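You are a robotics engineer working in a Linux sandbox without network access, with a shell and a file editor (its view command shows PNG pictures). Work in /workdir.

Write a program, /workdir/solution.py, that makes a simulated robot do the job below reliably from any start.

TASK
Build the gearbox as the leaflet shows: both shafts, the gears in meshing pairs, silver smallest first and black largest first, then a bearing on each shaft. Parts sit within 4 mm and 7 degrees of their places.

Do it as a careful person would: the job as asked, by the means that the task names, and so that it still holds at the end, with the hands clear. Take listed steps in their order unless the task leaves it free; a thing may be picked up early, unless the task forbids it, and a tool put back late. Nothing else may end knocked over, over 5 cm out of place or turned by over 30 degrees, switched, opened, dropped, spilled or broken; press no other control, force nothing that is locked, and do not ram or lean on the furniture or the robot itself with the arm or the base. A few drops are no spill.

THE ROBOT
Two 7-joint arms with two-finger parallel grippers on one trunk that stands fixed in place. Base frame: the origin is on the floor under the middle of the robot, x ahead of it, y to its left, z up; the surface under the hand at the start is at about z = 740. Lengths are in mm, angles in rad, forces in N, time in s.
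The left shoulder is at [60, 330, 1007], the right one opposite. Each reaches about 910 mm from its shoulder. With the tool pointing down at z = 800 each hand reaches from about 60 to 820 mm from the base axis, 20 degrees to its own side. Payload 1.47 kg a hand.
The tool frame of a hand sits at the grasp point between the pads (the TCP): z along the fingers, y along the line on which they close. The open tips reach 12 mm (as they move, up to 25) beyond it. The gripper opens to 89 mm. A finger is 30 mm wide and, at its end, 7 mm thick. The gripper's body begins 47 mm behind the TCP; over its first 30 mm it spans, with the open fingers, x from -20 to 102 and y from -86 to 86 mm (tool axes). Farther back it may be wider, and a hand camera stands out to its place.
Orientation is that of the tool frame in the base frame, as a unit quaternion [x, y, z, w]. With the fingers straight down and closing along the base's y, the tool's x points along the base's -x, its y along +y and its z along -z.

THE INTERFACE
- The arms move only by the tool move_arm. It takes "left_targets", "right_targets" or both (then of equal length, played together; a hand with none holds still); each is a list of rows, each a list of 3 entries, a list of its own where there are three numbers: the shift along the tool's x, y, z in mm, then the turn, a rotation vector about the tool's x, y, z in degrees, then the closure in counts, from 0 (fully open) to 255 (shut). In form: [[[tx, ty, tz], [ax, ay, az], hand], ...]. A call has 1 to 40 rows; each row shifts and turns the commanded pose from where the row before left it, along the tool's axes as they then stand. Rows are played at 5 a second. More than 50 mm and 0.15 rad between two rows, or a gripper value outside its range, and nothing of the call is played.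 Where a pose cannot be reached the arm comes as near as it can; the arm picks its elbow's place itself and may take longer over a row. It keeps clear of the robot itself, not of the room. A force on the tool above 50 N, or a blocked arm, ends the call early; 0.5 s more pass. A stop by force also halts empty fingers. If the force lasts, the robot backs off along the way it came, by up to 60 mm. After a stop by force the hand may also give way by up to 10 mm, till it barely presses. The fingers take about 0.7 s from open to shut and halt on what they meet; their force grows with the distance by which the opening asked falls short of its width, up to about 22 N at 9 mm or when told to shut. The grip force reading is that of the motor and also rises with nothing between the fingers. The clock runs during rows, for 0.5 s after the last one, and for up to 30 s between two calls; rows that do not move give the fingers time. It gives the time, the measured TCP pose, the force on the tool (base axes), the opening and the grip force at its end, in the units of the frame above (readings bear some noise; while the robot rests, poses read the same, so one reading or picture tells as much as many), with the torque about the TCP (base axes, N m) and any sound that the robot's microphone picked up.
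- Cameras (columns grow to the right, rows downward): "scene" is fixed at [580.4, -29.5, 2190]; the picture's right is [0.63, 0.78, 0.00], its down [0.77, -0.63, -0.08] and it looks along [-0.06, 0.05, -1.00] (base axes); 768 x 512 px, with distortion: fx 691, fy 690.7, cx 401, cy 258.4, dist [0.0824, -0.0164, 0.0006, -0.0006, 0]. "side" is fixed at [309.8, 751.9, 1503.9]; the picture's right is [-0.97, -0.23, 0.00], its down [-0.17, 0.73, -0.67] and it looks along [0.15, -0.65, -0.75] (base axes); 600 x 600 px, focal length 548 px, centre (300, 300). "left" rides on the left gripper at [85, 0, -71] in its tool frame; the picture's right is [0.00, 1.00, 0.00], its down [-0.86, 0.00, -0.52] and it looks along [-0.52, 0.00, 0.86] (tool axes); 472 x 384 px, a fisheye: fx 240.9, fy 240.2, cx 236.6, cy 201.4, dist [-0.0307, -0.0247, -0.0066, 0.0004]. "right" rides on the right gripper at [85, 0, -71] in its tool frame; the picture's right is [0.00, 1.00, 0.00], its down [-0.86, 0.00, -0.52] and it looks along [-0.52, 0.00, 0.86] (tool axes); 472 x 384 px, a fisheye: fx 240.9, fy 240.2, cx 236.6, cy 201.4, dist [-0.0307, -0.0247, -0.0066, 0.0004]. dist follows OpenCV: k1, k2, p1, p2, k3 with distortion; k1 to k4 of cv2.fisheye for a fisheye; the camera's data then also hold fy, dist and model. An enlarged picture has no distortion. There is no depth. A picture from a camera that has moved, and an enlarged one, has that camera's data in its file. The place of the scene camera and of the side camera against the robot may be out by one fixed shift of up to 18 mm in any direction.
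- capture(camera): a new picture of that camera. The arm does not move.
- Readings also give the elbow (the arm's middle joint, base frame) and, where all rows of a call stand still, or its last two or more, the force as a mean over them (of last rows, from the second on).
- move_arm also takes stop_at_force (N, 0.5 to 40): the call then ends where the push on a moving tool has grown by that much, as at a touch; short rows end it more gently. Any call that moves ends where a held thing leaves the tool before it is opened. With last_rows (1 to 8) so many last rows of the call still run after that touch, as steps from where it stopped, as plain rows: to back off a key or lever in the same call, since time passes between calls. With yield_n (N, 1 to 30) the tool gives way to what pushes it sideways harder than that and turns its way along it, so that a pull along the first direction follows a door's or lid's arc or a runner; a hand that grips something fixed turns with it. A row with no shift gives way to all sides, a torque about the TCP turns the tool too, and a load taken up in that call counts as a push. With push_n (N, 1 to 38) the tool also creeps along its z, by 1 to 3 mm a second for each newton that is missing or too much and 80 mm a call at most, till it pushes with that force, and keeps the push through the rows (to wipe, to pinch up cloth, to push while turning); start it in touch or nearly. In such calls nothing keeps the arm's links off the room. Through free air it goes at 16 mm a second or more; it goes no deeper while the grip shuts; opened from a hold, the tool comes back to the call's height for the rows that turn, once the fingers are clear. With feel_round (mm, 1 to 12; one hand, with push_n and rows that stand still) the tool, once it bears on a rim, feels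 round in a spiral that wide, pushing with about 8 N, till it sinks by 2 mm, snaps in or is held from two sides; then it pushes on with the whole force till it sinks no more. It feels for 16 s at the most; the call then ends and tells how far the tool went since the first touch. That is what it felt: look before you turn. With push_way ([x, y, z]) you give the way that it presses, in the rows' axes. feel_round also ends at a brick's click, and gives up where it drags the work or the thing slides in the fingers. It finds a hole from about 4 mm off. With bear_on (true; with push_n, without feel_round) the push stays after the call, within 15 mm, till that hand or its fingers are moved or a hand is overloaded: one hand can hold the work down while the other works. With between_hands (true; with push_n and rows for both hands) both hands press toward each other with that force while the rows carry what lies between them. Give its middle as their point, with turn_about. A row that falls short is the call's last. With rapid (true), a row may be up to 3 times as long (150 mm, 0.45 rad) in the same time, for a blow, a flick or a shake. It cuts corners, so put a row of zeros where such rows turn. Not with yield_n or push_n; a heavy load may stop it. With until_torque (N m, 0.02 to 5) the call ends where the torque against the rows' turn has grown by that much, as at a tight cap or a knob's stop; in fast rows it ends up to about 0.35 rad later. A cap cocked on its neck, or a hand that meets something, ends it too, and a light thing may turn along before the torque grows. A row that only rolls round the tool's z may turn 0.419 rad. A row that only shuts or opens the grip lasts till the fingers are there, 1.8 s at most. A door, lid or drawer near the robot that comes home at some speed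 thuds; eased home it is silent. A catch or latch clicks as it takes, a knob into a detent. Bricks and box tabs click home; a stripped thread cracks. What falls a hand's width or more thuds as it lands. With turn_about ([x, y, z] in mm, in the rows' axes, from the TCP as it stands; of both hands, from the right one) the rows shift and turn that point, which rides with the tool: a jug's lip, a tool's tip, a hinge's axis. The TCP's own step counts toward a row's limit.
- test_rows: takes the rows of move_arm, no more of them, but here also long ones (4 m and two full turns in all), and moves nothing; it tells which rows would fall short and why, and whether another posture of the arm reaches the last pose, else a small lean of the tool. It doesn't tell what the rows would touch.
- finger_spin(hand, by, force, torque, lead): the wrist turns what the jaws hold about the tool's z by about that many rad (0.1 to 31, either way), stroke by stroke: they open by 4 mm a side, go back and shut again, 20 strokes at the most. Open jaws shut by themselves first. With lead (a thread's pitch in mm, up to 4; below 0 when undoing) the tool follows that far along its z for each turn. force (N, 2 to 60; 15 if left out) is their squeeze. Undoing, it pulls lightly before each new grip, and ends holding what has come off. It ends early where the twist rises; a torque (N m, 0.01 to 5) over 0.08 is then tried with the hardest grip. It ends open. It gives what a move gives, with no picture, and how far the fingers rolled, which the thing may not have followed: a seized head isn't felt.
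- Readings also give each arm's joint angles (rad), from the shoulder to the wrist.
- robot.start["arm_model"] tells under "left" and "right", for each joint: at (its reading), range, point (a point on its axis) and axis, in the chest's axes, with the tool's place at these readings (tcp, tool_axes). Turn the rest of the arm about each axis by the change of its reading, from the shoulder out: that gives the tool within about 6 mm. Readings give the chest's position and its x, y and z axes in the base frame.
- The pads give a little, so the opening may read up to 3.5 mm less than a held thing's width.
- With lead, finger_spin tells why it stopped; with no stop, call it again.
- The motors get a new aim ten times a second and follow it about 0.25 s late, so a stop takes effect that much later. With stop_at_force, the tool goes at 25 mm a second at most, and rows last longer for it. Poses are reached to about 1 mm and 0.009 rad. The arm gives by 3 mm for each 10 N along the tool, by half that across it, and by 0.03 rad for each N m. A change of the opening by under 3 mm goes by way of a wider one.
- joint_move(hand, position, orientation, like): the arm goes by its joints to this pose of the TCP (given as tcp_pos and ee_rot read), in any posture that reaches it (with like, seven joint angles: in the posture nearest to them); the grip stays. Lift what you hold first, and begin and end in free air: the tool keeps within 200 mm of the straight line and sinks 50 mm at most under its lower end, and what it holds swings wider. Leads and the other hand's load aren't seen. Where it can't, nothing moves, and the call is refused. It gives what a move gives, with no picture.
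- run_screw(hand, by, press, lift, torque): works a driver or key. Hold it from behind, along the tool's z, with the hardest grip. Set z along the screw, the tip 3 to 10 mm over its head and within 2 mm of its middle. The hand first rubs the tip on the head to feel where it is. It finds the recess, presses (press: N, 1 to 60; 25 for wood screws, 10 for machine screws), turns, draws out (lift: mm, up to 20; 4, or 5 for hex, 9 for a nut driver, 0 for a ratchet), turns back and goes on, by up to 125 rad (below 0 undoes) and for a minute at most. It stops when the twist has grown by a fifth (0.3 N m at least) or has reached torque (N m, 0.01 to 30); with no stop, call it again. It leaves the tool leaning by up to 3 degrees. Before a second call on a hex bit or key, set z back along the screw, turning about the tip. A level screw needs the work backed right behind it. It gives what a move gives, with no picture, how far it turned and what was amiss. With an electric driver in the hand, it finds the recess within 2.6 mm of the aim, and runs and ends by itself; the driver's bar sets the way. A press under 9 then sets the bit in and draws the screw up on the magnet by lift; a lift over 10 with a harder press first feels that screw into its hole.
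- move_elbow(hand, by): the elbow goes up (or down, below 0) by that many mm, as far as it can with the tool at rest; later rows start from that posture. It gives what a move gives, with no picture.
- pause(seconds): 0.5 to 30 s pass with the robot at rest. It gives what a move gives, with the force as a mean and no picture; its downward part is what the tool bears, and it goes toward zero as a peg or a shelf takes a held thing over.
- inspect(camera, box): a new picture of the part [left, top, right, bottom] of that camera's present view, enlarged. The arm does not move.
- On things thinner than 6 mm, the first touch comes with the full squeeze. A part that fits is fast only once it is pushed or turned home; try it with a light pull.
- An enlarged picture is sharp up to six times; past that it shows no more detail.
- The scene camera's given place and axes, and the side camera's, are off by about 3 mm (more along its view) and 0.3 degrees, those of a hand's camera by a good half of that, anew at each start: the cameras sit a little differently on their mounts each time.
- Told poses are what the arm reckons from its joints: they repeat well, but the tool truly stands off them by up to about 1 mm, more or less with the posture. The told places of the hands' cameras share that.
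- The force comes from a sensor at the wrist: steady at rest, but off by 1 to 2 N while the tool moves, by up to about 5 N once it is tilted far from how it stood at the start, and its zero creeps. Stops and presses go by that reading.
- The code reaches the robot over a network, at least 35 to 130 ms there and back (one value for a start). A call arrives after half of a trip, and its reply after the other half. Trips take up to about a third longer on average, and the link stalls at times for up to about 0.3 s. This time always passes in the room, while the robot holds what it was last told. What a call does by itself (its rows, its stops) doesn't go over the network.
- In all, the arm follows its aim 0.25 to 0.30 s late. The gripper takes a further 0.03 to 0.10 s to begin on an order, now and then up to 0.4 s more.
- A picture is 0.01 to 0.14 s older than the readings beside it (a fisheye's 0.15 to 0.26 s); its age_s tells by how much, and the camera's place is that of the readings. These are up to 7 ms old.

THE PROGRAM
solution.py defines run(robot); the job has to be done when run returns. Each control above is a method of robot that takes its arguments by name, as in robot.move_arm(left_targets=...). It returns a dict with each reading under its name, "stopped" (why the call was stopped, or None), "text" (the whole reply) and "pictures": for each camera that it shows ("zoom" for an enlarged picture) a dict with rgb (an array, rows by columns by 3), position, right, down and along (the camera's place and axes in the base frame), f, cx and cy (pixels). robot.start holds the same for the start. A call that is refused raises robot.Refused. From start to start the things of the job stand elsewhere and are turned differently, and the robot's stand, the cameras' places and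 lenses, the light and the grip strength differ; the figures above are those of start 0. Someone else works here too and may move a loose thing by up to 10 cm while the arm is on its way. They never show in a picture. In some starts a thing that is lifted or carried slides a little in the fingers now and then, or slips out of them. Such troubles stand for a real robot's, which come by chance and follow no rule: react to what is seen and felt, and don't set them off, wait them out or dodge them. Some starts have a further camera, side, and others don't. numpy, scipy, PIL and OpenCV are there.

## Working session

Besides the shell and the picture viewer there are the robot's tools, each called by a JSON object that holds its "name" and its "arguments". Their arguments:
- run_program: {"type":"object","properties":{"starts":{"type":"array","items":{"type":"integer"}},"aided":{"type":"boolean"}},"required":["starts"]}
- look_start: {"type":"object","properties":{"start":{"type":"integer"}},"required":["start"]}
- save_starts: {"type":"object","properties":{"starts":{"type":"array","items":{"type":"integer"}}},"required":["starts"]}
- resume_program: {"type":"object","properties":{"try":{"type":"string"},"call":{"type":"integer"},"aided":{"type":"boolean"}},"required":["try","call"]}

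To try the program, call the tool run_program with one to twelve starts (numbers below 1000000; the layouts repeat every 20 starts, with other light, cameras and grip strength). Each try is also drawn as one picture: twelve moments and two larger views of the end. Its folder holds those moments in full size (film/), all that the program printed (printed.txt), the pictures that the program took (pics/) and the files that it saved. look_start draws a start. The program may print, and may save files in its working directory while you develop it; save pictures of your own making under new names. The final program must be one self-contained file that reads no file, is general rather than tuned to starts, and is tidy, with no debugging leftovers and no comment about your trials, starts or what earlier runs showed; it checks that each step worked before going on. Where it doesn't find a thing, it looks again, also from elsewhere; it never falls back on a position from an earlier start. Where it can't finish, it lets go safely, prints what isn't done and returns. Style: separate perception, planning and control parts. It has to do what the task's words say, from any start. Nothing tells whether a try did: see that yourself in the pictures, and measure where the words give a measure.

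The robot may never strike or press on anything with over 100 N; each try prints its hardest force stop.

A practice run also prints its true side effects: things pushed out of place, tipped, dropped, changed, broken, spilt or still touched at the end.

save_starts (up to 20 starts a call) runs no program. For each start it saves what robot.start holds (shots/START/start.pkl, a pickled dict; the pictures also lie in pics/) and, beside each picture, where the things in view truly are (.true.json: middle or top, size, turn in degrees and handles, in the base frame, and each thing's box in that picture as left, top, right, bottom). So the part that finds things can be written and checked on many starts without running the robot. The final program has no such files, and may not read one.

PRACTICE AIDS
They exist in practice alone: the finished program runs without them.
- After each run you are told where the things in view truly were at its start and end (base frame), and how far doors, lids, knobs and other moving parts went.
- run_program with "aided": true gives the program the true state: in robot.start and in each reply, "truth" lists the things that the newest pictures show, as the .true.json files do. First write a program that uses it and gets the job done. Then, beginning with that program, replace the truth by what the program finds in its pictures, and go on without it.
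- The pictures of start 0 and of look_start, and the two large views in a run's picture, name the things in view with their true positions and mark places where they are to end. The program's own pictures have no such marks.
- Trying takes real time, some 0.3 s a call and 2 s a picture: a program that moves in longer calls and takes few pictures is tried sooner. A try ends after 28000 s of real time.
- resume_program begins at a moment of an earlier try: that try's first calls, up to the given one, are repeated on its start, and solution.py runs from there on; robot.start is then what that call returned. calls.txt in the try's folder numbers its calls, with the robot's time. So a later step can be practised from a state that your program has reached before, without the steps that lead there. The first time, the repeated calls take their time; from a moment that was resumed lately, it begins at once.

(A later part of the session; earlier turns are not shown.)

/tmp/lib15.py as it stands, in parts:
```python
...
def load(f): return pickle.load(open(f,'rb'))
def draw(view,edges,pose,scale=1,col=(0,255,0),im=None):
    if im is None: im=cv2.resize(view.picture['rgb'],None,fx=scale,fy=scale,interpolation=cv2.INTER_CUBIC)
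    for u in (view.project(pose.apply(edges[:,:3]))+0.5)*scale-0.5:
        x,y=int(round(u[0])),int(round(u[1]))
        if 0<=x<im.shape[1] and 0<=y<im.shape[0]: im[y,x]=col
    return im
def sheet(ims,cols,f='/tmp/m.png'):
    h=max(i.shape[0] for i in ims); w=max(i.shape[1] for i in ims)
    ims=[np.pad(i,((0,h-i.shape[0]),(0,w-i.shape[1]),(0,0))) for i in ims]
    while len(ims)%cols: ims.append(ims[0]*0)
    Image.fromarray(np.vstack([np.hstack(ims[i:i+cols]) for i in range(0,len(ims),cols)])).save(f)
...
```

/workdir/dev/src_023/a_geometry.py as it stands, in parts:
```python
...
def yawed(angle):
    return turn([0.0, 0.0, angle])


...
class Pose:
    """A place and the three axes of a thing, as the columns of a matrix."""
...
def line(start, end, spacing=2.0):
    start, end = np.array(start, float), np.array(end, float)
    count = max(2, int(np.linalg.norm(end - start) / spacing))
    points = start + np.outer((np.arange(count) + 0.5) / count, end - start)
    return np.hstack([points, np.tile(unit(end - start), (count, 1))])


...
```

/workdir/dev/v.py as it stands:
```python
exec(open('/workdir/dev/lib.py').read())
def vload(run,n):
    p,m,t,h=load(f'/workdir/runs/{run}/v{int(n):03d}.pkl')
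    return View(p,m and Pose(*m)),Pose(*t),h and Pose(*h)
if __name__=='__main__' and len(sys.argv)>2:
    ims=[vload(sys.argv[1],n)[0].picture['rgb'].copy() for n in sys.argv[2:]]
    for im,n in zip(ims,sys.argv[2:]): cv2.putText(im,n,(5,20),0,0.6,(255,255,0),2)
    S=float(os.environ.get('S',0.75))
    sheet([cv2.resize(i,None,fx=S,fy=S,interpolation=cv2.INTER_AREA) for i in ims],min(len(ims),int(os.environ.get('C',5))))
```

```bash
cd /workdir && cat src/d_parts.py
```

```text
@dataclass(eq=False)
class Sighting:
    """A part where it was seen. Its kind is None if that isn't known; a fallen part may lie in any attitude."""
    kind: object
    pose: Pose
    score: float
    close_up: bool = False
    fallen: bool = False

    @property
    def middle(self):
        return self.pose.apply(self.kind.middle) if self.kind else self.pose.place

    def coincides(self, other):
        return flat_distance(self.middle, other.middle) < 16.0


def sights_of(view, kind, pose):
    return [(view, kind.edges(pose, view.camera.place))]


def facing(view, pose):
    """The pose of a round part, rolled so that its x is on the camera's side."""
    return Pose(pose.place, pose.axes @ yawed(bearing_of(pose.local(view.camera.place))))


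def tooth_pattern(view, wheel, pose):
    """How clearly the gear's number of teeth shows (0 to 1), and the pose turned so that x meets a tooth.

    The flat crest of each tooth has the colour of the gear's face, whatever lies behind it.
    """
    angles = np.linspace(0.0, 2 * np.pi, 16 * wheel.teeth, endpoint=False)

    def ring(radius, z):
        return sample(view.tones, view.project(pose.apply(radius * heading(angles) + z * UP)))

    root, hub = wheel.teeth - 2.5, wheel.outline[0][0]
    face = ring(root - 1.2, 5.0) if root > hub + 3.0 else ring(hub - 1.5, 7.0)
    unlike = np.mean([np.abs(ring(root + out, 5.0) - face).mean(-1) for out in (0.8, 1.4, 2.0)], axis=0)
    likeness = np.exp(-unlike / (np.median(unlike) + 0.02))
    wave = np.mean((likeness - likeness.mean()) * np.exp(1j * wheel.teeth * angles)) / (likeness.std() + 0.02)
    return min(1.0, 1.6 * abs(wave)), Pose(pose.place, pose.axes @ yawed(np.angle(wave) / wheel.teeth))


def seal_redness(view, pose):
    """How clearly a bearing's red seal shows against its steel races, from 0 to 1."""
    def redness(radius):
        tones = sample(view.tones, view.project(pose.apply(circle(radius, 5.0)[:, :3])))
        return tones[:, 0] - tones[:, 1:].mean(-1)

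    return float(np.clip(np.percentile(redness(11.0), 25) - np.median(redness(14.6)), 0.0, 0.25) / 0.25)


def shade_match(view, kind, points, divide):
    """1 if the grey level at the points is on the part's side of the divide between black and silver, else less."""
    excess = np.median(sample(view.rgb, view.project(points)).mean(-1)) - divide
    return 1.0 - 0.45 * np.clip((excess if kind.black else -excess) / 30.0, 0.0, 1.0)


def edge_score(view, kind, pose, span=0.0):
    return max(0.0, match_edges(*sights_of(view, kind, pose)[0], [pose], 0.2, span)[0][0])


def judge(view, kind, pose):
    score = edge_score(view, kind, pose)
    if isinstance(kind, Shaft):
        score *= score * shade_match(view, kind, pose.apply(np.outer(np.arange(10.0, 70.0, 3.0), UP)), 90.0)
    elif kind is BEARING:
        score *= seal_redness(view, pose)
    else:
        clarity, pose = tooth_pattern(view, kind, pose)
        hub_face = pose.apply(circle(kind.outline[0][0] - 1.5, kind.top)[:, :3])
        score = np.sqrt(score * clarity) * shade_match(view, kind, hub_face, 110.0)
    return Sighting(kind, pose, float(score))


def match_part(view, kind, poses, blur, span):
    """Scores and shifted poses, the best first."""
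    poses = [facing(view, pose) for pose in poses]
    edges = kind.edges(poses[0], view.camera.place, max(2.0, 2.5 * blur))
    return sorted(match_edges(view, edges, poses, blur, span), key=lambda match: -match[0])


def polish(view, kind, pose, freedom, frame):
    reaches = np.linspace(max(1.5, view.scale_at(pose.place)), 1.5, 5)
    return refine(sights_of(view, kind, pose), pose, freedom, reaches, frame)[0]


def recognise(view, guesses, span, freedom=(3.0, 3.0, 4.0, 0.15, 0.15, 0.15), frame=np.eye(3), tries=6):
    """The best fitting one of the guesses, which map kinds to poses that may be span mm off."""
    rough = [(score * 0.85 ** rank, kind, pose) for kind, poses in guesses.items()
             for rank, (score, pose) in enumerate(match_part(view, kind, poses, 0.45, span)[:tries])]
    return surest([judge(view, kind, polish(view, kind, pose, freedom, frame))
                   for _, kind, pose in sorted(rough, key=lambda match: -match[0])[:tries]])


def surest(sightings):
    """The best sighting. A face looks much the same leaning either way from the camera, so the flatter wins a tie."""
    return max(sightings, key=lambda sighting: sighting.score * (1.0 - 0.12 * sighting.pose.tilt))


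def distinct(sightings):
    """The sightings without those that a surer one at the same place rules out."""
    ranked = sorted(sightings, key=lambda sighting: (sighting.kind is None, -sighting.score))
    return [sighting for index, sighting in enumerate(ranked) if not any(map(sighting.coincides, ranked[:index]))]


def leans(tilt, count):
    return [tilt * heading(way) for way in np.linspace(0.0, 2 * np.pi, count, endpoint=False)]


def see_again(view, sighting, span):
    """A closer fit of a part that is thought to lie within span mm of where it was seen."""
    kind, pose = sighting.kind, sighting.pose
    swings = [pose.swung(sighting.middle, pose.axes @ lean) for lean in leans(min(0.18, 3.0 / kind.extent), 6)]
    return recognise(view, {kind: [pose] + swings}, span, tries=4)


def resting_poses(view, point, kind, floors):
    """The ways in which a part may rest on one of the floors, if its bore or collar is seen at point."""
    if isinstance(kind, Shaft):
        return [Pose(view.slide(point, HOLDER_Z + COLLAR_THICKNESS) - COLLAR_THICKNESS * UP)]
    rests = [(floor + kind.top, np.eye(3)) for floor in floors]
    rests += [(floors[0] + kind.top + 5.0, turn(lean)) for lean in leans(0.3, 8) + leans(0.55, 12)]
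    return [Pose(view.slide(point, z + kind.top * axes[2, 2]) - kind.top * axes[:, 2], axes) for z, axes in rests]


def identify(view, point, kinds, floors, span):
    """Which of the kinds lies within span mm of the line of sight through point, and how."""
    first = recognise(view, {kind: resting_poses(view, point, kind, floors) for kind in kinds}, span)
    return surest([first, see_again(view, first, 1.5)])


class Scanner:
    """Matches edge samples at every spot of a picture at once.

    The picture about a point is redrawn as by a stereographic lens, in which a thing looks alike everywhere.
    """
    SCALE = 1.7

    def __init__(self, view, point, radius, margin):
        eye = view.camera.place
        self.camera = Pose(eye, turn(rotation_between(UP, unit(point - eye))))
        self.distance, self.size = np.linalg.norm(point - eye), cv2.getOptimalDFTSize(int(2 * (radius + margin) * self.SCALE))
        x, y = np.meshgrid(*[(np.arange(self.size) - self.size // 2) / (2 * self.SCALE * self.distance)] * 2)
        self.rays = unit(np.stack([2 * x, 2 * y, 1.0 - x * x - y * y], -1))
        self.near_middle = 2 * self.distance * np.hypot(x, y) < radius
        pixels = view.project(self.camera.apply(self.rays))
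        tones = sample(cv2.GaussianBlur(view.tones, (0, 0), 0.3 * view.scale_at(point) / self.SCALE), pixels)
        field = edge_field(tones, 0.9) * view.inside(pixels)
        self.spectrum = cv2.dft(np.dstack([field.real, field.imag]))

    def correlate(self, places, directions):
        """The match at every spot, for edge samples given as complex numbers."""
        kernel = np.zeros((self.size, self.size), np.complex64)
        np.add.at(kernel, (np.rint(places.imag).astype(int), np.rint(places.real).astype(int)), -directions ** 2 / len(places))
        product = cv2.mulSpectrums(self.spectrum, cv2.dft(np.dstack([kernel.real, kernel.imag])), 0, conjB=True)
        return cv2.idft(product, flags=cv2.DFT_SCALE)[..., 0]

    def best_poses(self, kind, slant, rolls, distances):
        """The three best spots for a part seen at this slant, each with its best roll and distance."""
        axes = turn([0.0, np.pi - slant, 0.0])
        pose = Pose(self.distance * UP - axes @ kind.middle, axes)
        edges = kind.edges(self.camera * pose, self.camera.place, 1.5)
        ends = [pose.apply(edges[:, :3] + step * edges[:, 3:]) for step in (0.0, 0.05)]
        start, end = (points[:, :2] @ [1.0, 1.0j] / points[:, 2] * self.SCALE * self.distance for points in ends)
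        trials = [(roll, distance) for roll in rolls for distance in distances]
        best, which = np.zeros(self.near_middle.shape, np.float32), np.zeros(self.near_middle.shape, int)
        for index, (roll, distance) in enumerate(trials):
            score = self.correlate(start * np.exp(1j * roll) * self.distance / distance, np.exp(1j * (roll + np.angle(end - start))))
            which[score > best] = index
            np.maximum(best, score, out=best)
        peaks = zip(*np.nonzero((best == maximum_filter(best, 15)) & (best > 0.0) & self.near_middle))
        for cell in sorted(peaks, key=lambda cell: -best[cell])[:3]:
            roll, distance = trials[which[cell]]
            attitude = turn(rotation_between(UP, self.rays[cell])) @ yawed(roll) @ axes
            yield self.camera * Pose(distance * self.rays[cell] - attitude @ kind.middle, attitude)


def hunt(view, kind, point, radius, heights):
    """Guesses for a part in any attitude, its middle about a point and between two heights; the best come first."""
    scanner, guesses = Scanner(view, point, radius, kind.extent), []
    far, near = (np.linalg.norm(view.slide(point, z) - view.camera.place) for z in heights)
    distances = np.geomspace(near, far, 1 + int(17.0 * np.log(far / near)))
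    for slant, sweep_width in kind.slants():
        rolls = np.linspace(0.0, 2 * np.pi, 1 + int(4.0 * sweep_width), endpoint=False)
        for pose in scanner.best_poses(kind, slant, rolls, distances):
            pose = polish(view, kind, pose, [2.0, 2.0, 8.0, 0.1, 0.1, 0.1], scanner.camera.axes)
            guesses.append(Sighting(kind, pose, edge_score(view, kind, pose), close_up=True, fallen=True))
    return sorted(guesses, key=lambda guess: -guess.score)


def testimony(view, kind, pose):
    """How well the edges in one view bear out a part's pose. A wheel must also show its colour, and its teeth or seal."""
    eye = view.camera.place
    if isinstance(kind, Wheel):
        if not kind.shows_to(pose, eye) or judge(view, kind, kind.face_toward(pose, eye - pose.place)).score < 0.22:
            return 0.0
    return edge_score(view, kind, pose, 0.4)


def triangulate(views, source, guess):
    """A guess from the source view, fitted to all views. Its score is the least that enough of them give it."""
    kind, pose = guess.kind, guess.pose
    views = [view for view in views if view.inside(view.project(guess.middle)) and kind.shows_to(pose, view.camera.place)]
    if len(views) < kind.witnesses:
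        return replace(guess, score=0.0)
    poses = [pose.moved(way * unit(guess.middle - source.camera.place)) for way in np.arange(-24.0, 24.1, 2.0)]
    matches = [match_edges(view, kind.edges(pose, view.camera.place, 2.5), poses, 0.6, 1.0) for view in views]
    pose = poses[np.sum([[score for score, _ in match] for match in matches], axis=0).argmax()]
    for reaches in ((5, 4, 3), (3, 2, 1.5, 1.5)):
        sights = [(view, kind.edges(pose, view.camera.place)) for view in views]
        pose = refine(sights, pose, [2.0, 2.0, 2.0, 0.08, 0.08, 0.08], reaches)[0]
    scores = sorted(testimony(view, kind, pose) for view in views)
    return replace(guess, pose=kind.face_toward(pose, UP), score=scores[-kind.witnesses])


def settled(view, sighting, floors):
    """The sighting made exact by what holds for a thing at rest: it lies flat or it leans, on a floor."""
    kind, pose = sighting.kind, sighting.pose
    sights, turning, rest = sights_of(view, kind, pose), [0.05, 0.05, 0.05], kind.resting_axis(pose.axis)
    if np.linalg.norm(rest - pose.axis) < (min(0.2, 3.0 / kind.radius) if rest is UP else 0.07):
        pose, turning = pose.swung(sighting.middle, rotation_between(pose.axis, rest)), [0.0, 0.0, 0.05]
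        pose = refine(sights, pose, [2.0, 2.0, 4.0] + turning, (2, 1.5, 1.5))[0]
    heights = np.array(floors) + kind.depth(pose.axis)
    if isinstance(kind, Shaft) and rest is UP:
        heights = np.array([HOLDER_Z, SEAT_Z])
    z = heights[np.argmin(np.abs(heights - pose.place[2]))]
    if abs(z - pose.place[2]) < 3.5:
        pose = refine(sights, Pose(view.slide(pose.place, z), pose.axes), [2.0, 2.0, 0.0] + turning, (2, 1.5))[0]
    return replace(sighting, pose=pose)


def tooth_phase(view, sighting):
    """A gear's pose with x exactly on a tooth, from the outlines of the teeth's crests in a close-up."""
    teeth, crests = sighting.kind.teeth, []
    for tooth in np.linspace(0.0, 2 * np.pi, teeth, endpoint=False):
        for side in (-1, 1):
            ends = np.array([[teeth - 2.1, 0.58 * side, 5.0], [teeth + 0.1, 0.38 * side, 5.0]]) @ yawed(tooth).T
            crests.append(line(*ends, 0.5))
    poses = [sighting.pose * Pose(np.zeros(3), yawed(phase / teeth)) for phase in np.radians(np.arange(0, 360, 10))]
    return best_of(match_edges(view, np.vstack(crests), poses, 0.15))[1]


def see_held(view, tool, kind, held):
    """The part between the fingers, which may have slid down or swung from the pose held in the tool."""
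    expected, pads = tool * held, tool.apply([0.0, 0.0, 14.0])

    def search(swings, freedom):
        poses = [expected.moved(-slide * UP).swung(pads, swing * tool.axes[:, 1])
                 for swing in swings for slide in np.arange(-3.0, kind.most_slide, 3.0)]
        return recognise(view, {kind: poses}, 3.0, [2.0, 1.5, 3.0, 0.005, freedom, 0.0], tool.axes)

    straight = search([0.0, -0.02, 0.02], 0.01) if isinstance(kind, Shaft) else search([0.0], 0.0)
    swung = search(np.outer([0.05, 0.09, 0.14, 0.22, 0.32, 0.45], [-1.0, 1.0]).ravel(), 0.05)
    if swung.score > 1.25 * straight.score + 0.05:
        return swung
    ray, offset = unit(straight.pose.place - view.camera.place), straight.pose.place - expected.place
    trust = ray / np.array([0.5, 0.5, kind.most_slide / 3.0]) ** 2
    along = -(trust @ offset) / (trust @ ray + (1.0 if isinstance(kind, Shaft) else 0.16))
    return replace(straight, pose=straight.pose.moved(along * ray))


def see_fitted(view, step, case):
    """The step's part on its seat's axis, at whatever height it has stopped."""
    rises = np.arange(0.0, 22.0 if isinstance(step.kind, Shaft) else STACK_TOP + 10.0 - step.z, 2.5)
    poses = [Pose(step.place_in(case) + rise * UP) for rise in rises]
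    return recognise(view, {step.kind: poses}, 1.0, [0.5, 0.5, 3.0, 0.02, 0.02, 0.0])


def clutter(chart):
    """How densely edges of several directions lie about each cell of a map."""
    field = edge_field(chart.tones, 0.7 / chart.step)
    clear = field / (np.abs(field) + 1e-6) * chart.rough()
    straight = np.hypot(chart.ring_mean(clear.real.copy(), 0, 13), chart.ring_mean(clear.imag.copy(), 0, 13))
    return chart.ring_mean(np.abs(clear), 0, 13) - straight


def find_spots(chart, count):
    """Small lone things on a map: for each its point, its view, how well it is ringed as a bore is, and its score."""
    field, offsets = edge_field(chart.tones, 0.7 / chart.step), chart.offsets(15.0)
    radii = np.abs(offsets) + 1e-6
    kernel = (offsets / radii) ** 2 / radii * ((radii > 4.5) & (radii < 14.5))
    kernel /= np.abs(kernel).sum()
    ringed = chart.filtered(field.real.copy(), kernel.real) + chart.filtered(field.imag.copy(), kernel.imag)
    busy = clutter(chart)
    score = np.maximum(ringed, 0.0) + busy - 1.5 * chart.ring_mean(busy, 40, 50)
    return [(chart.points[cell].astype(float), chart.view_at(cell), float(ringed[cell]), float(score[cell]))
            for cell in chart.peaks(score, 14.0, count, 0.3)]


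def find_changes(before, now, count):
    """Where something has turned up on a map since it had the tones before: the points and their scores."""
    change = cv2.GaussianBlur(now.tones - before, (0, 0), 1.5 / now.step)
    for source in np.unique(now.source):
        change[now.source == source] -= np.median(change[now.source == source], axis=0)
    changed = np.clip(np.linalg.norm(change, axis=-1) / 0.2 - 0.5, 0.0, 1.0)
    score = now.ring_mean(changed * now.ring_mean(now.rough(), 0, 3), 0, 14)
    return [(now.points[cell].astype(float), float(score[cell])) for cell in now.peaks(score, 35.0, count, 0.08)]


def find_leaflet(view, low, high):
    """The middle of the standing leaflet's foot, with x the way that it leans; None if it isn't seen."""
    chart = Map([view], low, high, TABLE_Z, 3.0)
    field, offsets, feet = edge_field(chart.tones, 1.0), chart.offsets(LEAFLET_HALF_WIDTH + 60.0), []
    for yaw in np.radians(np.arange(-80, 81, 1.5)):
        turned = offsets * np.exp(1j * yaw)
        foot = (np.abs(turned.imag) < 3.0) * np.sign(LEAFLET_HALF_WIDTH - np.abs(turned.real))
        score = chart.filtered(-(field * np.exp(2j * yaw)).real.astype(np.float32), foot / np.abs(foot).sum())
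        feet += [(score[cell], Pose(chart.points[cell].astype(float), yawed(yaw))) for cell in chart.peaks(score, 30, 2, 0.15)]
    corners = [(x, side * LEAFLET_HALF_WIDTH, z) for x, z, side in
               ((0.0, 0.0, -1), (0.0, 0.0, 1), (*LEAFLET_TOP, 1), (*LEAFLET_TOP, -1))]
    outline = np.vstack([line(corners[index - 1], corners[index], 8.0) for index in range(4)])
    sheet = np.linspace(*np.reshape(corners, (2, 2, 3)).mean(1), 12)[1:-1, None] + np.outer(np.linspace(-195, 195, 20), [0, 1, 0])
    grey, matches = view.tones.mean(-1), []
    for _, foot in sorted(feet, key=lambda found: -found[0])[:30]:
        for score, pose in match_edges(view, outline, [foot.moved(y * foot.axes[:, 1]) for y in (0, -50, 50)], 2.5, 25.0):
            pixels = view.project(pose.apply(sheet))
            seen = view.inside(pixels)
            paper = np.mean(sample(grey, pixels)[seen] > np.median(grey[::8, ::8]) + 0.2) if seen.any() else 0.0
            matches.append((score * min(paper, 0.5) / (0.3 + 0.2 * seen.mean()), pose))
    if not matches or best_of(matches)[0] < 0.4:
        return None
    pose = best_of(matches)[1]
    return Pose(view.slide(pose.place, TABLE_Z), pose.axes)


def open_ground(view, centre, radius, floor, part=None):
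    """A function that tells how much of the ground under some points shows edges other than the part's.

    What lies beyond a long straight edge, as seen from the part, may be a ledge and counts as well.
    """
    chart = Map([view], centre - radius, centre + radius, floor, 0.7)
    rough = np.where(chart.source >= 0, chart.rough(), 0.3).astype(np.float32)

    def cells(points):
        return ((points[..., :2] - chart.points[0, 0, :2]) / chart.step)[..., ::-1]

    if part:
        rims = np.vstack([circle(radius + 2.5, z)[:, :3] for radius, z in part.kind.outline])
        outline = np.array([view.slide(point, floor) for point in part.pose.apply(rims)])
        cv2.fillConvexPoly(rough, cv2.convexHull(np.rint(cells(outline)).astype(np.int32)), 0.0)
        edges = (rough > 0.6).astype(np.uint8)
        for _ in range(5):
            lines = cv2.HoughLines(edges, 1.0, np.pi / 180, int(55.0 / chart.step))
            if lines is None:
                break
            distance, normal = lines[0, 0, 0], heading(lines[0, 0, 1])[:2]
            beyond = (cells(chart.points) @ normal - distance) * np.sign(distance - cells(part.middle) @ normal)
            rough[beyond > 0.0] = np.maximum(rough[beyond > 0.0], 0.6)
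            edges[np.abs(beyond) < 5.0] = 0
    rough = cv2.GaussianBlur(rough, (0, 0), 2.0)
    return lambda points: float(sample(rough, cells(points)).mean())
```

```bash
cd /workdir && grep -n "look_at" runs/023_start81/log.txt | sed -n 20,32p; C=3 S=0.9 python3 dev/v.py 023_start81 24 25 30 31 32 33; cat runs/023_start81/printed.txt | cut -c1-300 | tail -30; ls shots | head -50; ls shots/1 shots/1/pics 2>/dev/null
```

```text
95:  look_at v027
106:  look_at v028
113:  look_at v029
115:  look_at v030
117:  look_at v031
119:  look_at v032
125:  look_at v033
128:  look_at v034
130:  look_at v035
132:  look_at v036
134:  look_at v037
140:  look_at v038
143:  look_at v039
main shaft on the main seat: the main shaft slipped out of the fingers
main shaft on the main seat: the fingers have no room at the main shaft
main shaft on the main seat: the fingers have no room at the main shaft
main shaft on the main seat: the fingers have no room at the main shaft
main shaft on the main seat: the fingers have no room at the main shaft
main shaft on the main seat: the fingers have no room at the main shaft
Stopped: the main shaft is nowhere to be found where the fingers can take it
Not done: main shaft on the main seat, lay shaft on the lay seat, smallest silver gear on the main seat, largest black gear on the lay seat, small silver gear on the main seat, large black gear on the lay seat, large silver gear on the main seat, small black gear on the lay seat, largest silver gear
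0
1
10
11
12
13
14
15
16
17
18
19
2
3
4
5
6
7
8
9
shots/1:
pics
start.pkl

shots/1/pics:
000_left.json
000_left.png
000_left.true.json
000_right.json
000_right.png
000_right.true.json
000_scene.json
000_scene.png
000_scene.true.json
000_side.json
000_side.png
000_side.true.json
```

View /tmp/m.png

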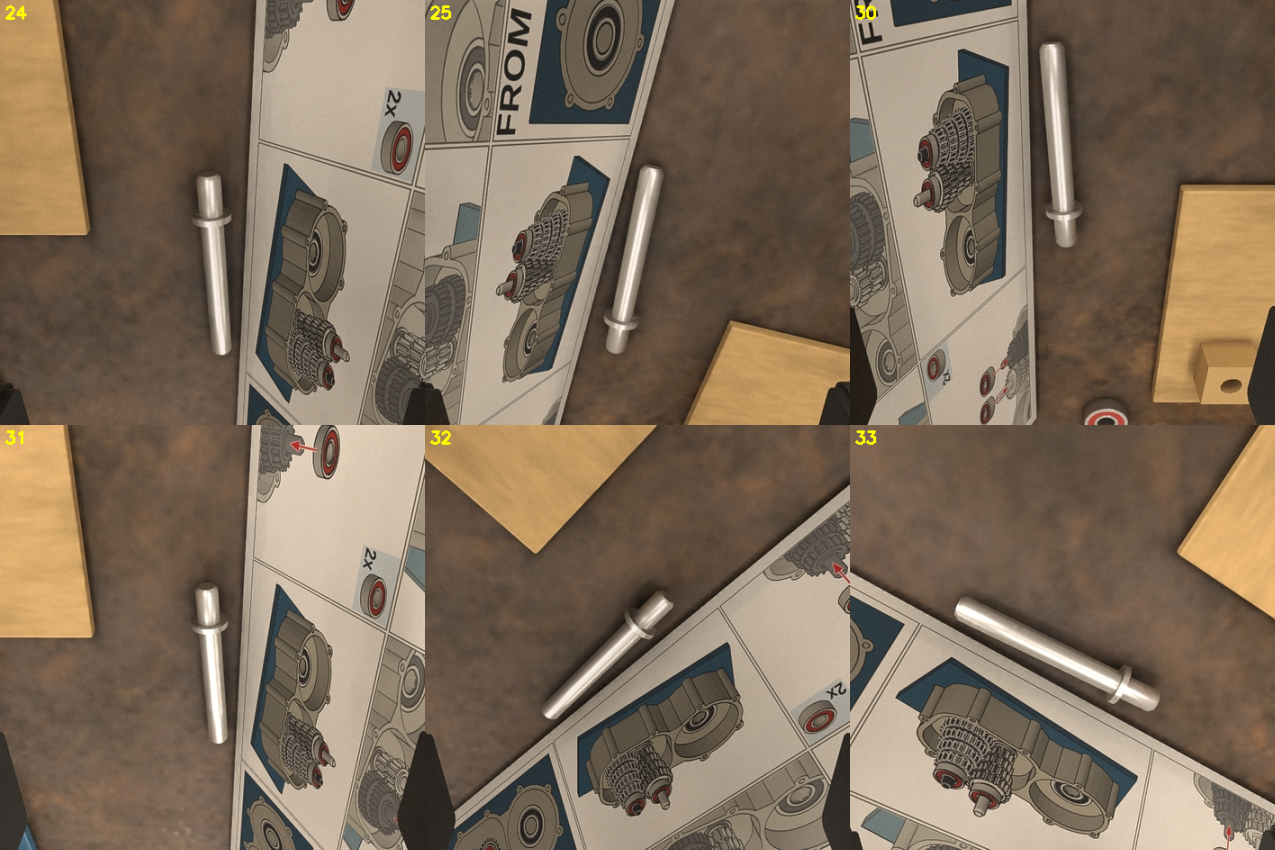

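```bash
cd /workdir && cat src/f_arm.py; cat dev/shim.py dev/hook.py dev/build.sh dev/ed.py
```

```text
# =============================================================================
# Control
# =============================================================================

class Setback(Exception):
    """A move did not go as planned; the step can be tried again."""


class OutOfReach(Setback):
    """The arm cannot take a pose; the other arm perhaps can."""


class Lost(Setback):
    """The part left the hand, but is not known to be in its place."""


class Failure(Exception):
    """The job cannot go on."""


SHUT = 255
MOST_ROWS = 40
REST_ROWS = 3
WRIST_LIMIT = 2.88
WRIST_BEHIND_TCP = 247.0
WRIST_ASIDE = 76.0
ARM_LENGTH = 649.0
LOW_ELBOW = 1150.0
ROOMY = 280.0
PARKING = np.array([200.0, 630.0, 1030.0])
PARKED_JOINTS = [-1.1, -0.5, 0.0, 2.3, 0.0, 1.3]


class Arm:
    """One arm with its gripper and its camera."""

    def __init__(self, robot, side):
        self.robot, self.side = robot, side
        self.sign = 1.0 if side == "left" else -1.0
        self.shoulder = np.array([60.0, 330.0 * self.sign, 1007.0])
        self.parking = PARKING * [1.0, self.sign, 1.0]
        self.reading, self.closure = robot.start, 0
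        self.aim = self.pose
        self.mount = None
        self.load, self.held, self.load_width = None, None, 0.0
        self.lens = View(robot.start["pictures"][side])
        self.camera_in_tool = self.pose.inverse() * self.lens.camera

    @property
    def pose(self):
        axes = Rotation.from_quat(self.reading[f"{self.side}_ee_rot"]).as_matrix()
        return Pose(np.array(self.reading[f"{self.side}_tcp_pos"], float), axes)

    @property
    def opening(self):
        return self.reading[f"{self.side}_opening"]

    @property
    def parked(self):
        return flat_distance(self.aim.place, self.parking) < 20.0

    def rows_through(self, poses):
        steps = [before.inverse() * after for before, after in zip([self.aim] + poses, poses)]
        return {f"{self.side}_targets": [[step.place.tolist(), np.degrees(rotation_vector(step.axes)).tolist(), self.closure]
                                         for step in steps]}

    def anchor(self, point=(0.0, 0.0, 0.0)):
        """Reckons the next rows from where a point of the tool is measured to be, which makes up for the arm's play."""
        pose = self.pose
        askew = np.linalg.norm(rotation_vector(self.aim.axes.T @ pose.axes)) > 0.02
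        axes = pose.axes if askew or "now the measured" in (self.reading.get("stopped") or "") else self.aim.axes
        self.aim = Pose(pose.apply(point) - axes @ point, axes)

    def play(self, poses, **options):
        """Moves through the poses. Returns False if the move was stopped on the way."""
        for first in range(0, len(poses), MOST_ROWS):
            part = poses[first:first + MOST_ROWS]
            self.reading = self.robot.move_arm(**self.rows_through(part), **options)
            self.aim = part[-1]
            if self.reading["stopped"]:
                self.anchor()
            if self.load and self.opening < self.load_width - 5.0:
                lost, self.load = self.load, None
                raise Lost(f"the {lost.name} slipped out of the fingers")
            if self.reading["stopped"]:
                return False
        return True

    def move(self, poses):
        """Moves through free air and comes to rest."""
        target = poses[-1] if poses else self.aim
        for _ in range(2):
            if not self.play(poses + [target] * REST_ROWS):
                raise Setback(f"the {self.side} arm was stopped: {self.reading['stopped']}")
            self.anchor()
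            if mismatch(self.aim, target) < 3.0:
                return
            poses = sweep(self.aim, target)
        raise OutOfReach(f"the {self.side} arm fell {mismatch(self.aim, target):.0f} mm short")

    def move_to(self, target):
        self.move(sweep(self.aim, target))

    def feel_to(self, *legs, force):
        """Moves till a touch, along legs given as a target and a stride. Returns the way that is left."""
        poses = []
        for target, stride in legs:
            poses += sweep(poses[-1] if poses else self.aim, target, stride=stride)
        self.play(poses or [self.aim], stop_at_force=force)
        return float(np.linalg.norm(self.aim.place - legs[-1][0].place))

    def raise_elbow(self):
        if self.reading[f"{self.side}_elbow"][2] < LOW_ELBOW:
            self.reading = self.robot.move_elbow(hand=self.side, by=300.0)
            self.anchor()

    def set_opening(self, opening):
        """The opening that the fingers take with the next move."""
        self.closure = int(np.clip((89.6 - opening) / 0.353, 0, SHUT))

    def grip(self, kind, width):
        self.closure = SHUT
        self.play([self.aim])
        if not -4.0 < self.opening - width < 4.5:
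            raise Setback(f"the fingers closed to {self.opening:.0f} mm, not on the {kind.name}")
        self.load, self.load_width = kind, width

    def release(self, room):
        self.load = None
        self.set_opening(self.opening + room)
        self.play([self.aim])

    def wrist_from_shoulder(self, pose):
        return pose.place - WRIST_BEHIND_TCP * pose.axis - self.shoulder

    def roll_to(self, target):
        """The turn about the vertical that takes the hand to a pose, and about the wrist joint's angle there."""
        shortest = wrap(lean_and_yaw(target)[1] - lean_and_yaw(self.aim)[1])
        swing = wrap(bearing_of(self.wrist_from_shoulder(target)) - bearing_of(self.wrist_from_shoulder(self.aim)))
        angle = self.reading[f"{self.side}_joint angles"][6] + self.sign * (shortest - swing)
        return shortest + self.sign * (wrap(angle) - angle), wrap(angle)

    def strain(self, pose):
        """A cost for a pose that folds the arm tightly, crowds the other arm, or stretches the arm when it is raised."""
        folded = ROOMY - np.linalg.norm(self.wrist_from_shoulder(pose)[:2])
        crowded = 1.5 * (ROOMY - flat_distance(pose.place, self.shoulder * [1.0, -1.0, 1.0]))
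        raised = Pose(at_height(pose.place, max(pose.place[2], CARRY_Z + 70.0)), pose.axes)
        x, y, z = self.wrist_from_shoulder(raised) @ pose.axes
        slack = ARM_LENGTH - np.hypot(np.hypot(x, y) - WRIST_ASIDE, z)
        return (max(folded, crowded, 75.0 - slack, 0.0) / 30.0) ** 2 + 30.0 * (slack < 5.0)

    def route_to(self, target, obstacles):
        return plan_route(self.aim, target, self.roll_to(target)[0], obstacles, self.load, self.held)

    def travel(self, target, obstacles):
        self.move(self.route_to(target, obstacles))

    def can_follow(self, poses):
        poses = poses[::-1][::len(poses) // MOST_ROWS + 1][::-1]
        return not poses or "every row is in reach" in self.robot.test_rows(**self.rows_through(poses))["text"]

    def choose(self, options, obstacles, approach=0.0, wrist_limit=WRIST_LIMIT):
        """Of tool poses with costs, the cheapest that the arm can reach, going the last stretch along the tool."""
        ranked, refused = [], []
        for cost, pose in options:
            roll, angle = self.roll_to(pose)
            if abs(angle) < wrist_limit:
                ranked.append((cost + self.strain(pose) + 0.6 * abs(roll) + 6.0 * max(0.0, abs(angle) - 2.5), pose))
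        for _, pose in sorted(ranked, key=lambda option: option[0]):
            if len(refused) < 12 and all(mismatch(pose, other) > 20.0 for other in refused):
                before = pose.moved(-approach * pose.axis)
                if self.can_follow(self.route_to(before, obstacles) + sweep(before, pose)):
                    return pose
                refused.append(pose)
        raise OutOfReach(f"no fitting pose is in the {self.side} arm's reach")

    def withdraw(self, z):
        """Draws the hand back along the tool and up to height z, then forward if it is close to the shoulders."""
        poses = [self.aim]
        if self.aim.place[2] < z - 5.0:
            poses += sweep(self.aim, self.aim.moved(-min(25.0, z - self.aim.place[2]) * self.aim.axis))
            poses += sweep(poses[-1], Pose(at_height(poses[-1].place, z), self.aim.axes))
        cramped = self.shoulder[0] + ROOMY - poses[-1].place[0]
        if cramped > 0.0 and not self.parked:
            poses += sweep(poses[-1], poses[-1].moved([cramped, 0.0, 0.0]))
        if poses[1:]:
            self.move(poses[1:])

    def park(self, obstacles):
        """Takes the arm out to its side, where it hides nothing and leaves room for the other."""
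        spots = [(0.0, Pose(self.parking, yawed(yaw) @ DOWN)) for yaw in np.radians(np.arange(0, 360, 15))]
        self.travel(self.choose(spots, obstacles, wrist_limit=2.5), obstacles)
        self.unwind()

    def unwind(self):
        """Puts the parked arm back into its roomiest posture, from which it strays with every move."""
        position, orientation, joints = (self.reading[f"{self.side}_{name}"] for name in ("tcp_pos", "ee_rot", "joint angles"))
        with suppress(self.robot.Refused):
            self.reading = self.robot.joint_move(hand=self.side, position=list(position), orientation=list(orientation),
                                                 like=[*PARKED_JOINTS, joints[6]])
            self.anchor()

    def look_wide(self):
        return View(self.robot.capture(camera=self.side)["pictures"][self.side], self.mount)

    def look_at(self, points, radius):
        """An enlarged picture of what lies within radius of some points."""
        points, camera = np.reshape(points, (-1, 3)), self.pose * self.camera_in_tool
        pixels = self.lens.project(points, camera)
        margins = radius * self.lens.focal[0] / np.linalg.norm(points - camera.place, axis=1, keepdims=True)
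        low, high = (pixels - margins).min(0), (pixels + margins).max(0)
        half = min(max(high - low) / 2, self.lens.size[1] / 2 - 1)
        middle = np.clip((low + high) / 2, half, self.lens.size - half)
        box = [int(round(value)) for value in (*(middle - half), *(middle + half))]
        return View(self.robot.inspect(camera=self.side, box=box)["pictures"]["zoom"], self.mount)

    def look_at_part(self, kind, pose, slide=0.0):
        """An enlarged picture of a part, which may be that much lower."""
        ends = pose.apply(kind.ends)
        return self.look_at([*ends, *(ends - slide * UP)], kind.width / 2 + 8.0)


# ---- development log ----
import pickle as _pk, time as _tm
np.set_printoptions(precision=2, suppress=True, linewidth=200)
_log = open('log.txt', 'w')
_state = {'n': 0}
def _say(*a): print(*a, file=_log, flush=True)
def _fmt(x):
    if isinstance(x, Sighting): return '<%s %s tilt %.1f yaw %.1f sc %.2f>' % (x.kind.name if x.kind else None, x.pose.place, np.degrees(x.pose.tilt), np.degrees(x.pose.yaw), x.score)
    if isinstance(x, Pose): return '<%s tilt %.1f yaw %.1f>' % (x.place, np.degrees(x.tilt), np.degrees(x.yaw))
    if isinstance(x, (list, tuple)): return '[' + ', '.join(_fmt(y) for y in x) + ']'
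    if isinstance(x, View): return 'view'
    return str(x)
def _wrap(owner, name, show):
    f = owner[name] if isinstance(owner, dict) else getattr(owner, name)
    def g(*a, **k):
        try: r = f(*a, **k)
        except Exception as e:
            _say('  !!', name, repr(e)); raise
        try:
            t = show(r, *a, **k)
            if t: _say(' ', name, t)
        except Exception as e: _say('log error', name, repr(e))
        return r
    if isinstance(owner, dict): owner[name] = g
    else: setattr(owner, name, g)
def _armlog(r, a, poses, **k):
    d = a.reading; s = a.side; _state['n'] += 1
    return '%s t%.0f n%d %s err %s/%.1f j %s el %d F %s op %.1f %s' % (s[0], d['time'], len(poses), _fmt(poses[-1]), a.pose.place - poses[-1].place, np.degrees(np.linalg.norm(rotation_vector(a.pose.axes.T @ poses[-1].axes))), ' '.join('%.1f' % q for q in d[s + '_joint angles']), d[s + '_elbow'][2], np.round(d[s + '_ft_force']), a.opening, (d['stopped'] or '')[:130].replace('the force on the tool ', ''))
_wrap(Arm, 'play', _armlog)
_wrap(Arm, 'can_follow', lambda r, a, p: None if r else 'NO ' + _fmt(p[-1]) + a.robot.test_rows(**a.rows_through(p[::-1][::len(p) // MOST_ROWS + 1][::-1]))['text'][20:330])
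_wrap(Arm, 'raise_elbow', lambda r, a: a.reading.get('text', '').startswith('move_elbow') and 'elbow' or None)
_wrap(Arm, 'choose', lambda r, a, o, *x, **k: ('%d options, best %.1f, took %.1f' % (len(o), min(c for c, _ in o), [c for c, p in o if p is r][0])) if len(x) > 1 else None)
def _keep(r, a, *rest):
    _state['p'] = _state.get('p', 0) + 1
    pic = {k: v for k, v in r.picture.items()}
    _pk.dump((pic, a.mount and (a.mount.place, a.mount.axes), (a.pose.place, a.pose.axes), a.held and (a.held.place, a.held.axes)), open('v%03d.pkl' % _state['p'], 'wb'))
    return 'v%03d' % _state['p']
_wrap(Arm, 'look_at', _keep); _wrap(Arm, 'look_wide', _keep)
_wrap(Job, 'parts_on', lambda r, *a: _fmt(r))
_tri = []
_wrap(globals(), 'triangulate', lambda r, *a: _tri.append(r))
def _closely(r, j, k, p, *x):
    top = distinct(_tri)[:3]; del _tri[:]
    return '%s at %s -> %s  of %s' % (k.name, p, _fmt(r and r[0]), _fmt(top))
_wrap(Job, 'search_closely', _closely)
_wrap(globals(), 'find_changes', lambda r, *a: str([(np.round(p[:2]).tolist(), round(s, 2)) for p, s in r]))
_wrap(Job, 'survey', lambda r, j: 'case %s leaflet %s shift %s' % (_fmt(j.bench.case), _fmt(j.bench.leaflet), j.scene_shift))
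_wrap(Job, 'calibrate_camera', lambda r, j: _fmt(j.arm.mount) + _fmt(j.bench.case))
_wrap(Job, 'examine', lambda r, j, l, k: None if r else 'nothing at ' + _fmt(l))
_wrap(Job, 'find', lambda r, *a: _fmt(r[0]))
_wrap(Job, 'approach', lambda r, *a: _fmt(r) + ' w %.0f+%.0f' % (r[0].width, r[0].room))
_wrap(Job, 'find_case_again', lambda r, j: _fmt(j.bench.case))
_wrap(Job, 'measure_held', lambda r, j: _fmt(j.arm.held))
_wrap(Job, 'pick', lambda r, j, *a: _fmt(j.arm.held))
_wrap(Job, 'push_home', lambda r, *a: None if r else 'MISS')
_wrap(Job, 'set_down', lambda r, *a: 'done')
_wrap(Job, 'check', lambda r, j, s: 'FAILED' if s not in j.bench.built else 'OK %s %s off %s cpu %.0f' % (s, _fmt(j.bench.built[s]), j.bench.built[s].place - s.place_in(j.bench.case), _tm.process_time()) + ' mem %d' % (__import__('resource').getrusage(0).ru_maxrss // 1024))
for _n in ('see_held', 'see_fitted'): _wrap(globals(), _n, lambda r, *a: _fmt(r))
_wrap(Arm, 'unwind', lambda r, a: 't%.0f %s j %s el %d %s' % (a.reading['time'], _fmt(a.aim), ' '.join('%.1f' % q for q in a.reading[a.side + '_joint angles']), a.reading[a.side + '_elbow'][2], a.reading['text'][:100].replace('\n', ' ')))


# ---- practice drops ----
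import random as _rnd
_play = Arm.play
_plan = {'at': None}
DROP = dict(shaft=0.6, wheel=0.3, most=4, ways=['lift'] + ['travel'] * 3 + ['aside'] * 5)
def _truth(r, a, *x):
    return None
_pick = Job.pick
def _pick2(j, part, view):
    p = DROP['shaft' if isinstance(part.kind, Shaft) else 'wheel']
    again = _plan.get('last') is part.kind
    _plan['at'] = _rnd.choice(DROP['ways']) if _rnd.random() < p and DROP['most'] > 0 and not again else None
    if _plan['at'] == 'aside' and part.kind is BEARING: _plan['at'] = 'travel'
    if _plan['at']: DROP['most'] -= 1; _plan['last'] = part.kind
    return _pick(j, part, view)
Job.pick = _pick2
def _play2(a, poses, **k):
    if a.load and _plan['at']:
        phase = 'descent' if k else 'lift' if len(poses) <= 1 + REST_ROWS and poses[-1].place[2] < 900 else 'travel'
        if phase == 'descent' and _plan['at'] == 'aside' and a.aim.place[2] > 880:
            poses = sweep(a.aim, a.aim.moved(_rnd.uniform(6, 28) * heading(_rnd.uniform(0, 6.28))))
            _play(a, poses + poses[-1:]); poses = poses[-1:]; phase = 'aside'
        if phase == _plan['at']:
            _plan['at'] = None
            n = min(_rnd.randrange(max(1, len(poses) - (0 if k else REST_ROWS))), 36)
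            part = (poses + [poses[-1]] * 3)[:n + 3]
            rows = a.rows_through(part)
            for row in rows[a.side + '_targets'][n:]: row[2] = int((89.6 - a.opening - 14) / 0.353)
            name = a.load.name
            a.reading = a.robot.move_arm(**rows); a.aim = part[-1]
            if a.reading['stopped']: a.anchor()
            _say('  DROP', name, phase, 'row', n, 'of', len(poses), _fmt(part[n + 1]))
            return _play(a, [a.aim])
    return _play(a, poses, **k)
Arm.play = _play2
_init = Job.__init__
def _init2(j, robot):
    _init(j, robot)
    for name in ('inspect',):
        f = getattr(robot, name)
        def g(f=f, **k):
            r = f(**k); _state['truth'] = r.get('truth'); return r
        setattr(robot, name, g)
Job.__init__ = _init2
def _show(kind):
    return [(t['centre'], t.get('tilt'), t.get('yaw')) for t in _state.get('truth') or [] if t['name'] == kind.name]
_wrap(Job, 'examine', lambda r, j, l, k: 'TRUTH %s' % _show(k))
_wrap(Job, 'search_closely', lambda r, j, k, p, *x: 'TRUTH %s' % _show(k))
#!/bin/bash
cd /workdir
cat src/[a-z]_*.py > /tmp/clean.py
if [ "$1" = clean ]; then cp /tmp/clean.py solution.py; elif [ "$1" = drop ]; then cat /tmp/clean.py dev/shim.py dev/hook.py > solution.py; else cat /tmp/clean.py dev/shim.py > solution.py; fi
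python3 -c "import ast;ast.parse(open('/workdir/solution.py').read())" && wc -l solution.py
import re
def sub(f,a,b,n=1):
    p='/workdir/src/'+f; s=open(p).read()
    assert a in s, ('missing',f,a[:70])
    open(p,'w').write(s.replace(a,b) if n==0 else s.replace(a,b,n))
def block(f,start,end,new):
    p='/workdir/src/'+f; s=open(p).read()
    a=s.index(start); b=s.index(end,a+1) if end else len(s)
    open(p,'w').write(s[:a]+new+s[b:])
```

```bash
cd /workdir && grep -n "" runs/023_start81/calls.txt | sed -n 60,110p | cut -c1-160; for s in 85 86 87 99 93 90 84; do echo == $s; grep -c "can_follow NO" runs/023_start$s/log.txt; grep "STOP\|stopped\|!!" runs/023_start$s/log.txt | cut -c1-200 | head; tail -1 runs/023_start$s/log.txt | cut -c1-40; done
```

```text
60:60 109.5 s inspect
61:61 109.8 s test_rows
62:62 113.5 s move_arm
63:63 113.5 s inspect
64:64 143.6 s test_rows
65:65 147.7 s move_arm
66:66 149.1 s move_arm
67:67 150.4 s joint_move
68:68 150.9 s test_rows
69:69 155.1 s move_arm
70:70 155.2 s capture
71:71 155.5 s test_rows
72:72 159.2 s move_arm
73:73 159.3 s capture
74:74 159.6 s test_rows
75:75 165.4 s move_arm
76:76 165.5 s capture
77:77 166.8 s test_rows
78:78 170.4 s move_arm
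79:79 170.5 s inspect
80:80 170.8 s test_rows
81:81 174.5 s move_arm
82:82 174.6 s inspect
83:83 174.9 s test_rows
84:84 178.6 s move_arm
85:85 178.7 s inspect
86:86 179.0 s test_rows
87:87 182.7 s move_arm
88:88 182.8 s inspect
89:89 212.9 s test_rows
90:90 217.1 s move_arm
91:91 218.1 s joint_move
92:92 218.1 s capture
93:93 218.3 s inspect
94:94 218.4 s inspect
95:95 218.5 s inspect
96:96 218.6 s inspect
97:97 218.7 s inspect
98:98 218.8 s inspect
99:99 218.9 s inspect
100:100 219.0 s inspect
101:101 243.1 s test_rows
102:102 247.6 s move_arm
103:103 249.0 s move_arm
104:104 249.1 s inspect
105:105 253.0 s test_rows
106:106 258.8 s move_arm
107:107 258.9 s inspect
108:108 261.8 s test_rows
109:109 264.1 s move_arm
110:110 264.2 s inspect
== 85
0
  unwind t672 <[ 199.8  629.6 1030.1] ti
== 86
0
  !! play Lost('the large silver gear slipped out of the fingers')
  unwind t762 <[ 201.5 -631.7 1028.9] ti
== 87
0
  !! play Lost('the smallest silver gear slipped out of the fingers')
  !! play Lost('the largest silver gear slipped out of the fingers')
  unwind t704 <[ 200.8  629.9 1030.5] ti
== 99
2
  !! pick Setback('the fingers closed to 0 mm, not on the small black gear')
  unwind t670 <[ 197.6 -629.1 1029.4] ti
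== 93
0
  unwind t635 <[ 202.4  631.  1030.1] ti
== 90
0
  unwind t574 <[ 201.2 -629.9 1030.9] ti
== 84
0
  !! play Lost('the smallest black gear slipped out of the fingers')
  unwind t728 <[ 200.2 -630.7 1030. ] ti
```

```bash
cd /workdir && cat > /tmp/t8.py <<'E'
import sys; sys.argv=sys.argv[:1]
exec(open('/workdir/dev/v.py').read())
L=Pose(np.array([650.43,89.85,740.]),yawed(np.radians(-0.5)))
ims=[]
for n in (24,25,30,31):
    v,_,_=vload('023_start81',n)
    e=np.vstack([line((0,-210,0),(0,210,0),1.0),line((0,210,0),(151,210,262),1.0),line((-10,-210,0),(-10,210,0),3.0)])
    ims.append(draw(v,e,L))
sheet(ims,4)
E
python3 /tmp/t8.py; for s in 0 1 2 3 4 5 6 7; do python3 - <<E
import json
print([ (t['name'],t.get('centre') or t.get('top'),t.get('size'),t.get('yaw')) for t in json.load(open('/workdir/shots/$s/pics/000_scene.true.json')) if 'leaflet' in t['name']])
E
done 2>&1 | tail -8
```

```text
  File "<stdin>", line 2, in <module>
TypeError: string indices must be integers, not 'str'
Traceback (most recent call last):
  File "<stdin>", line 2, in <module>
TypeError: string indices must be integers, not 'str'
Traceback (most recent call last):
  File "<stdin>", line 2, in <module>
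TypeError: string indices must be integers, not 'str'
```

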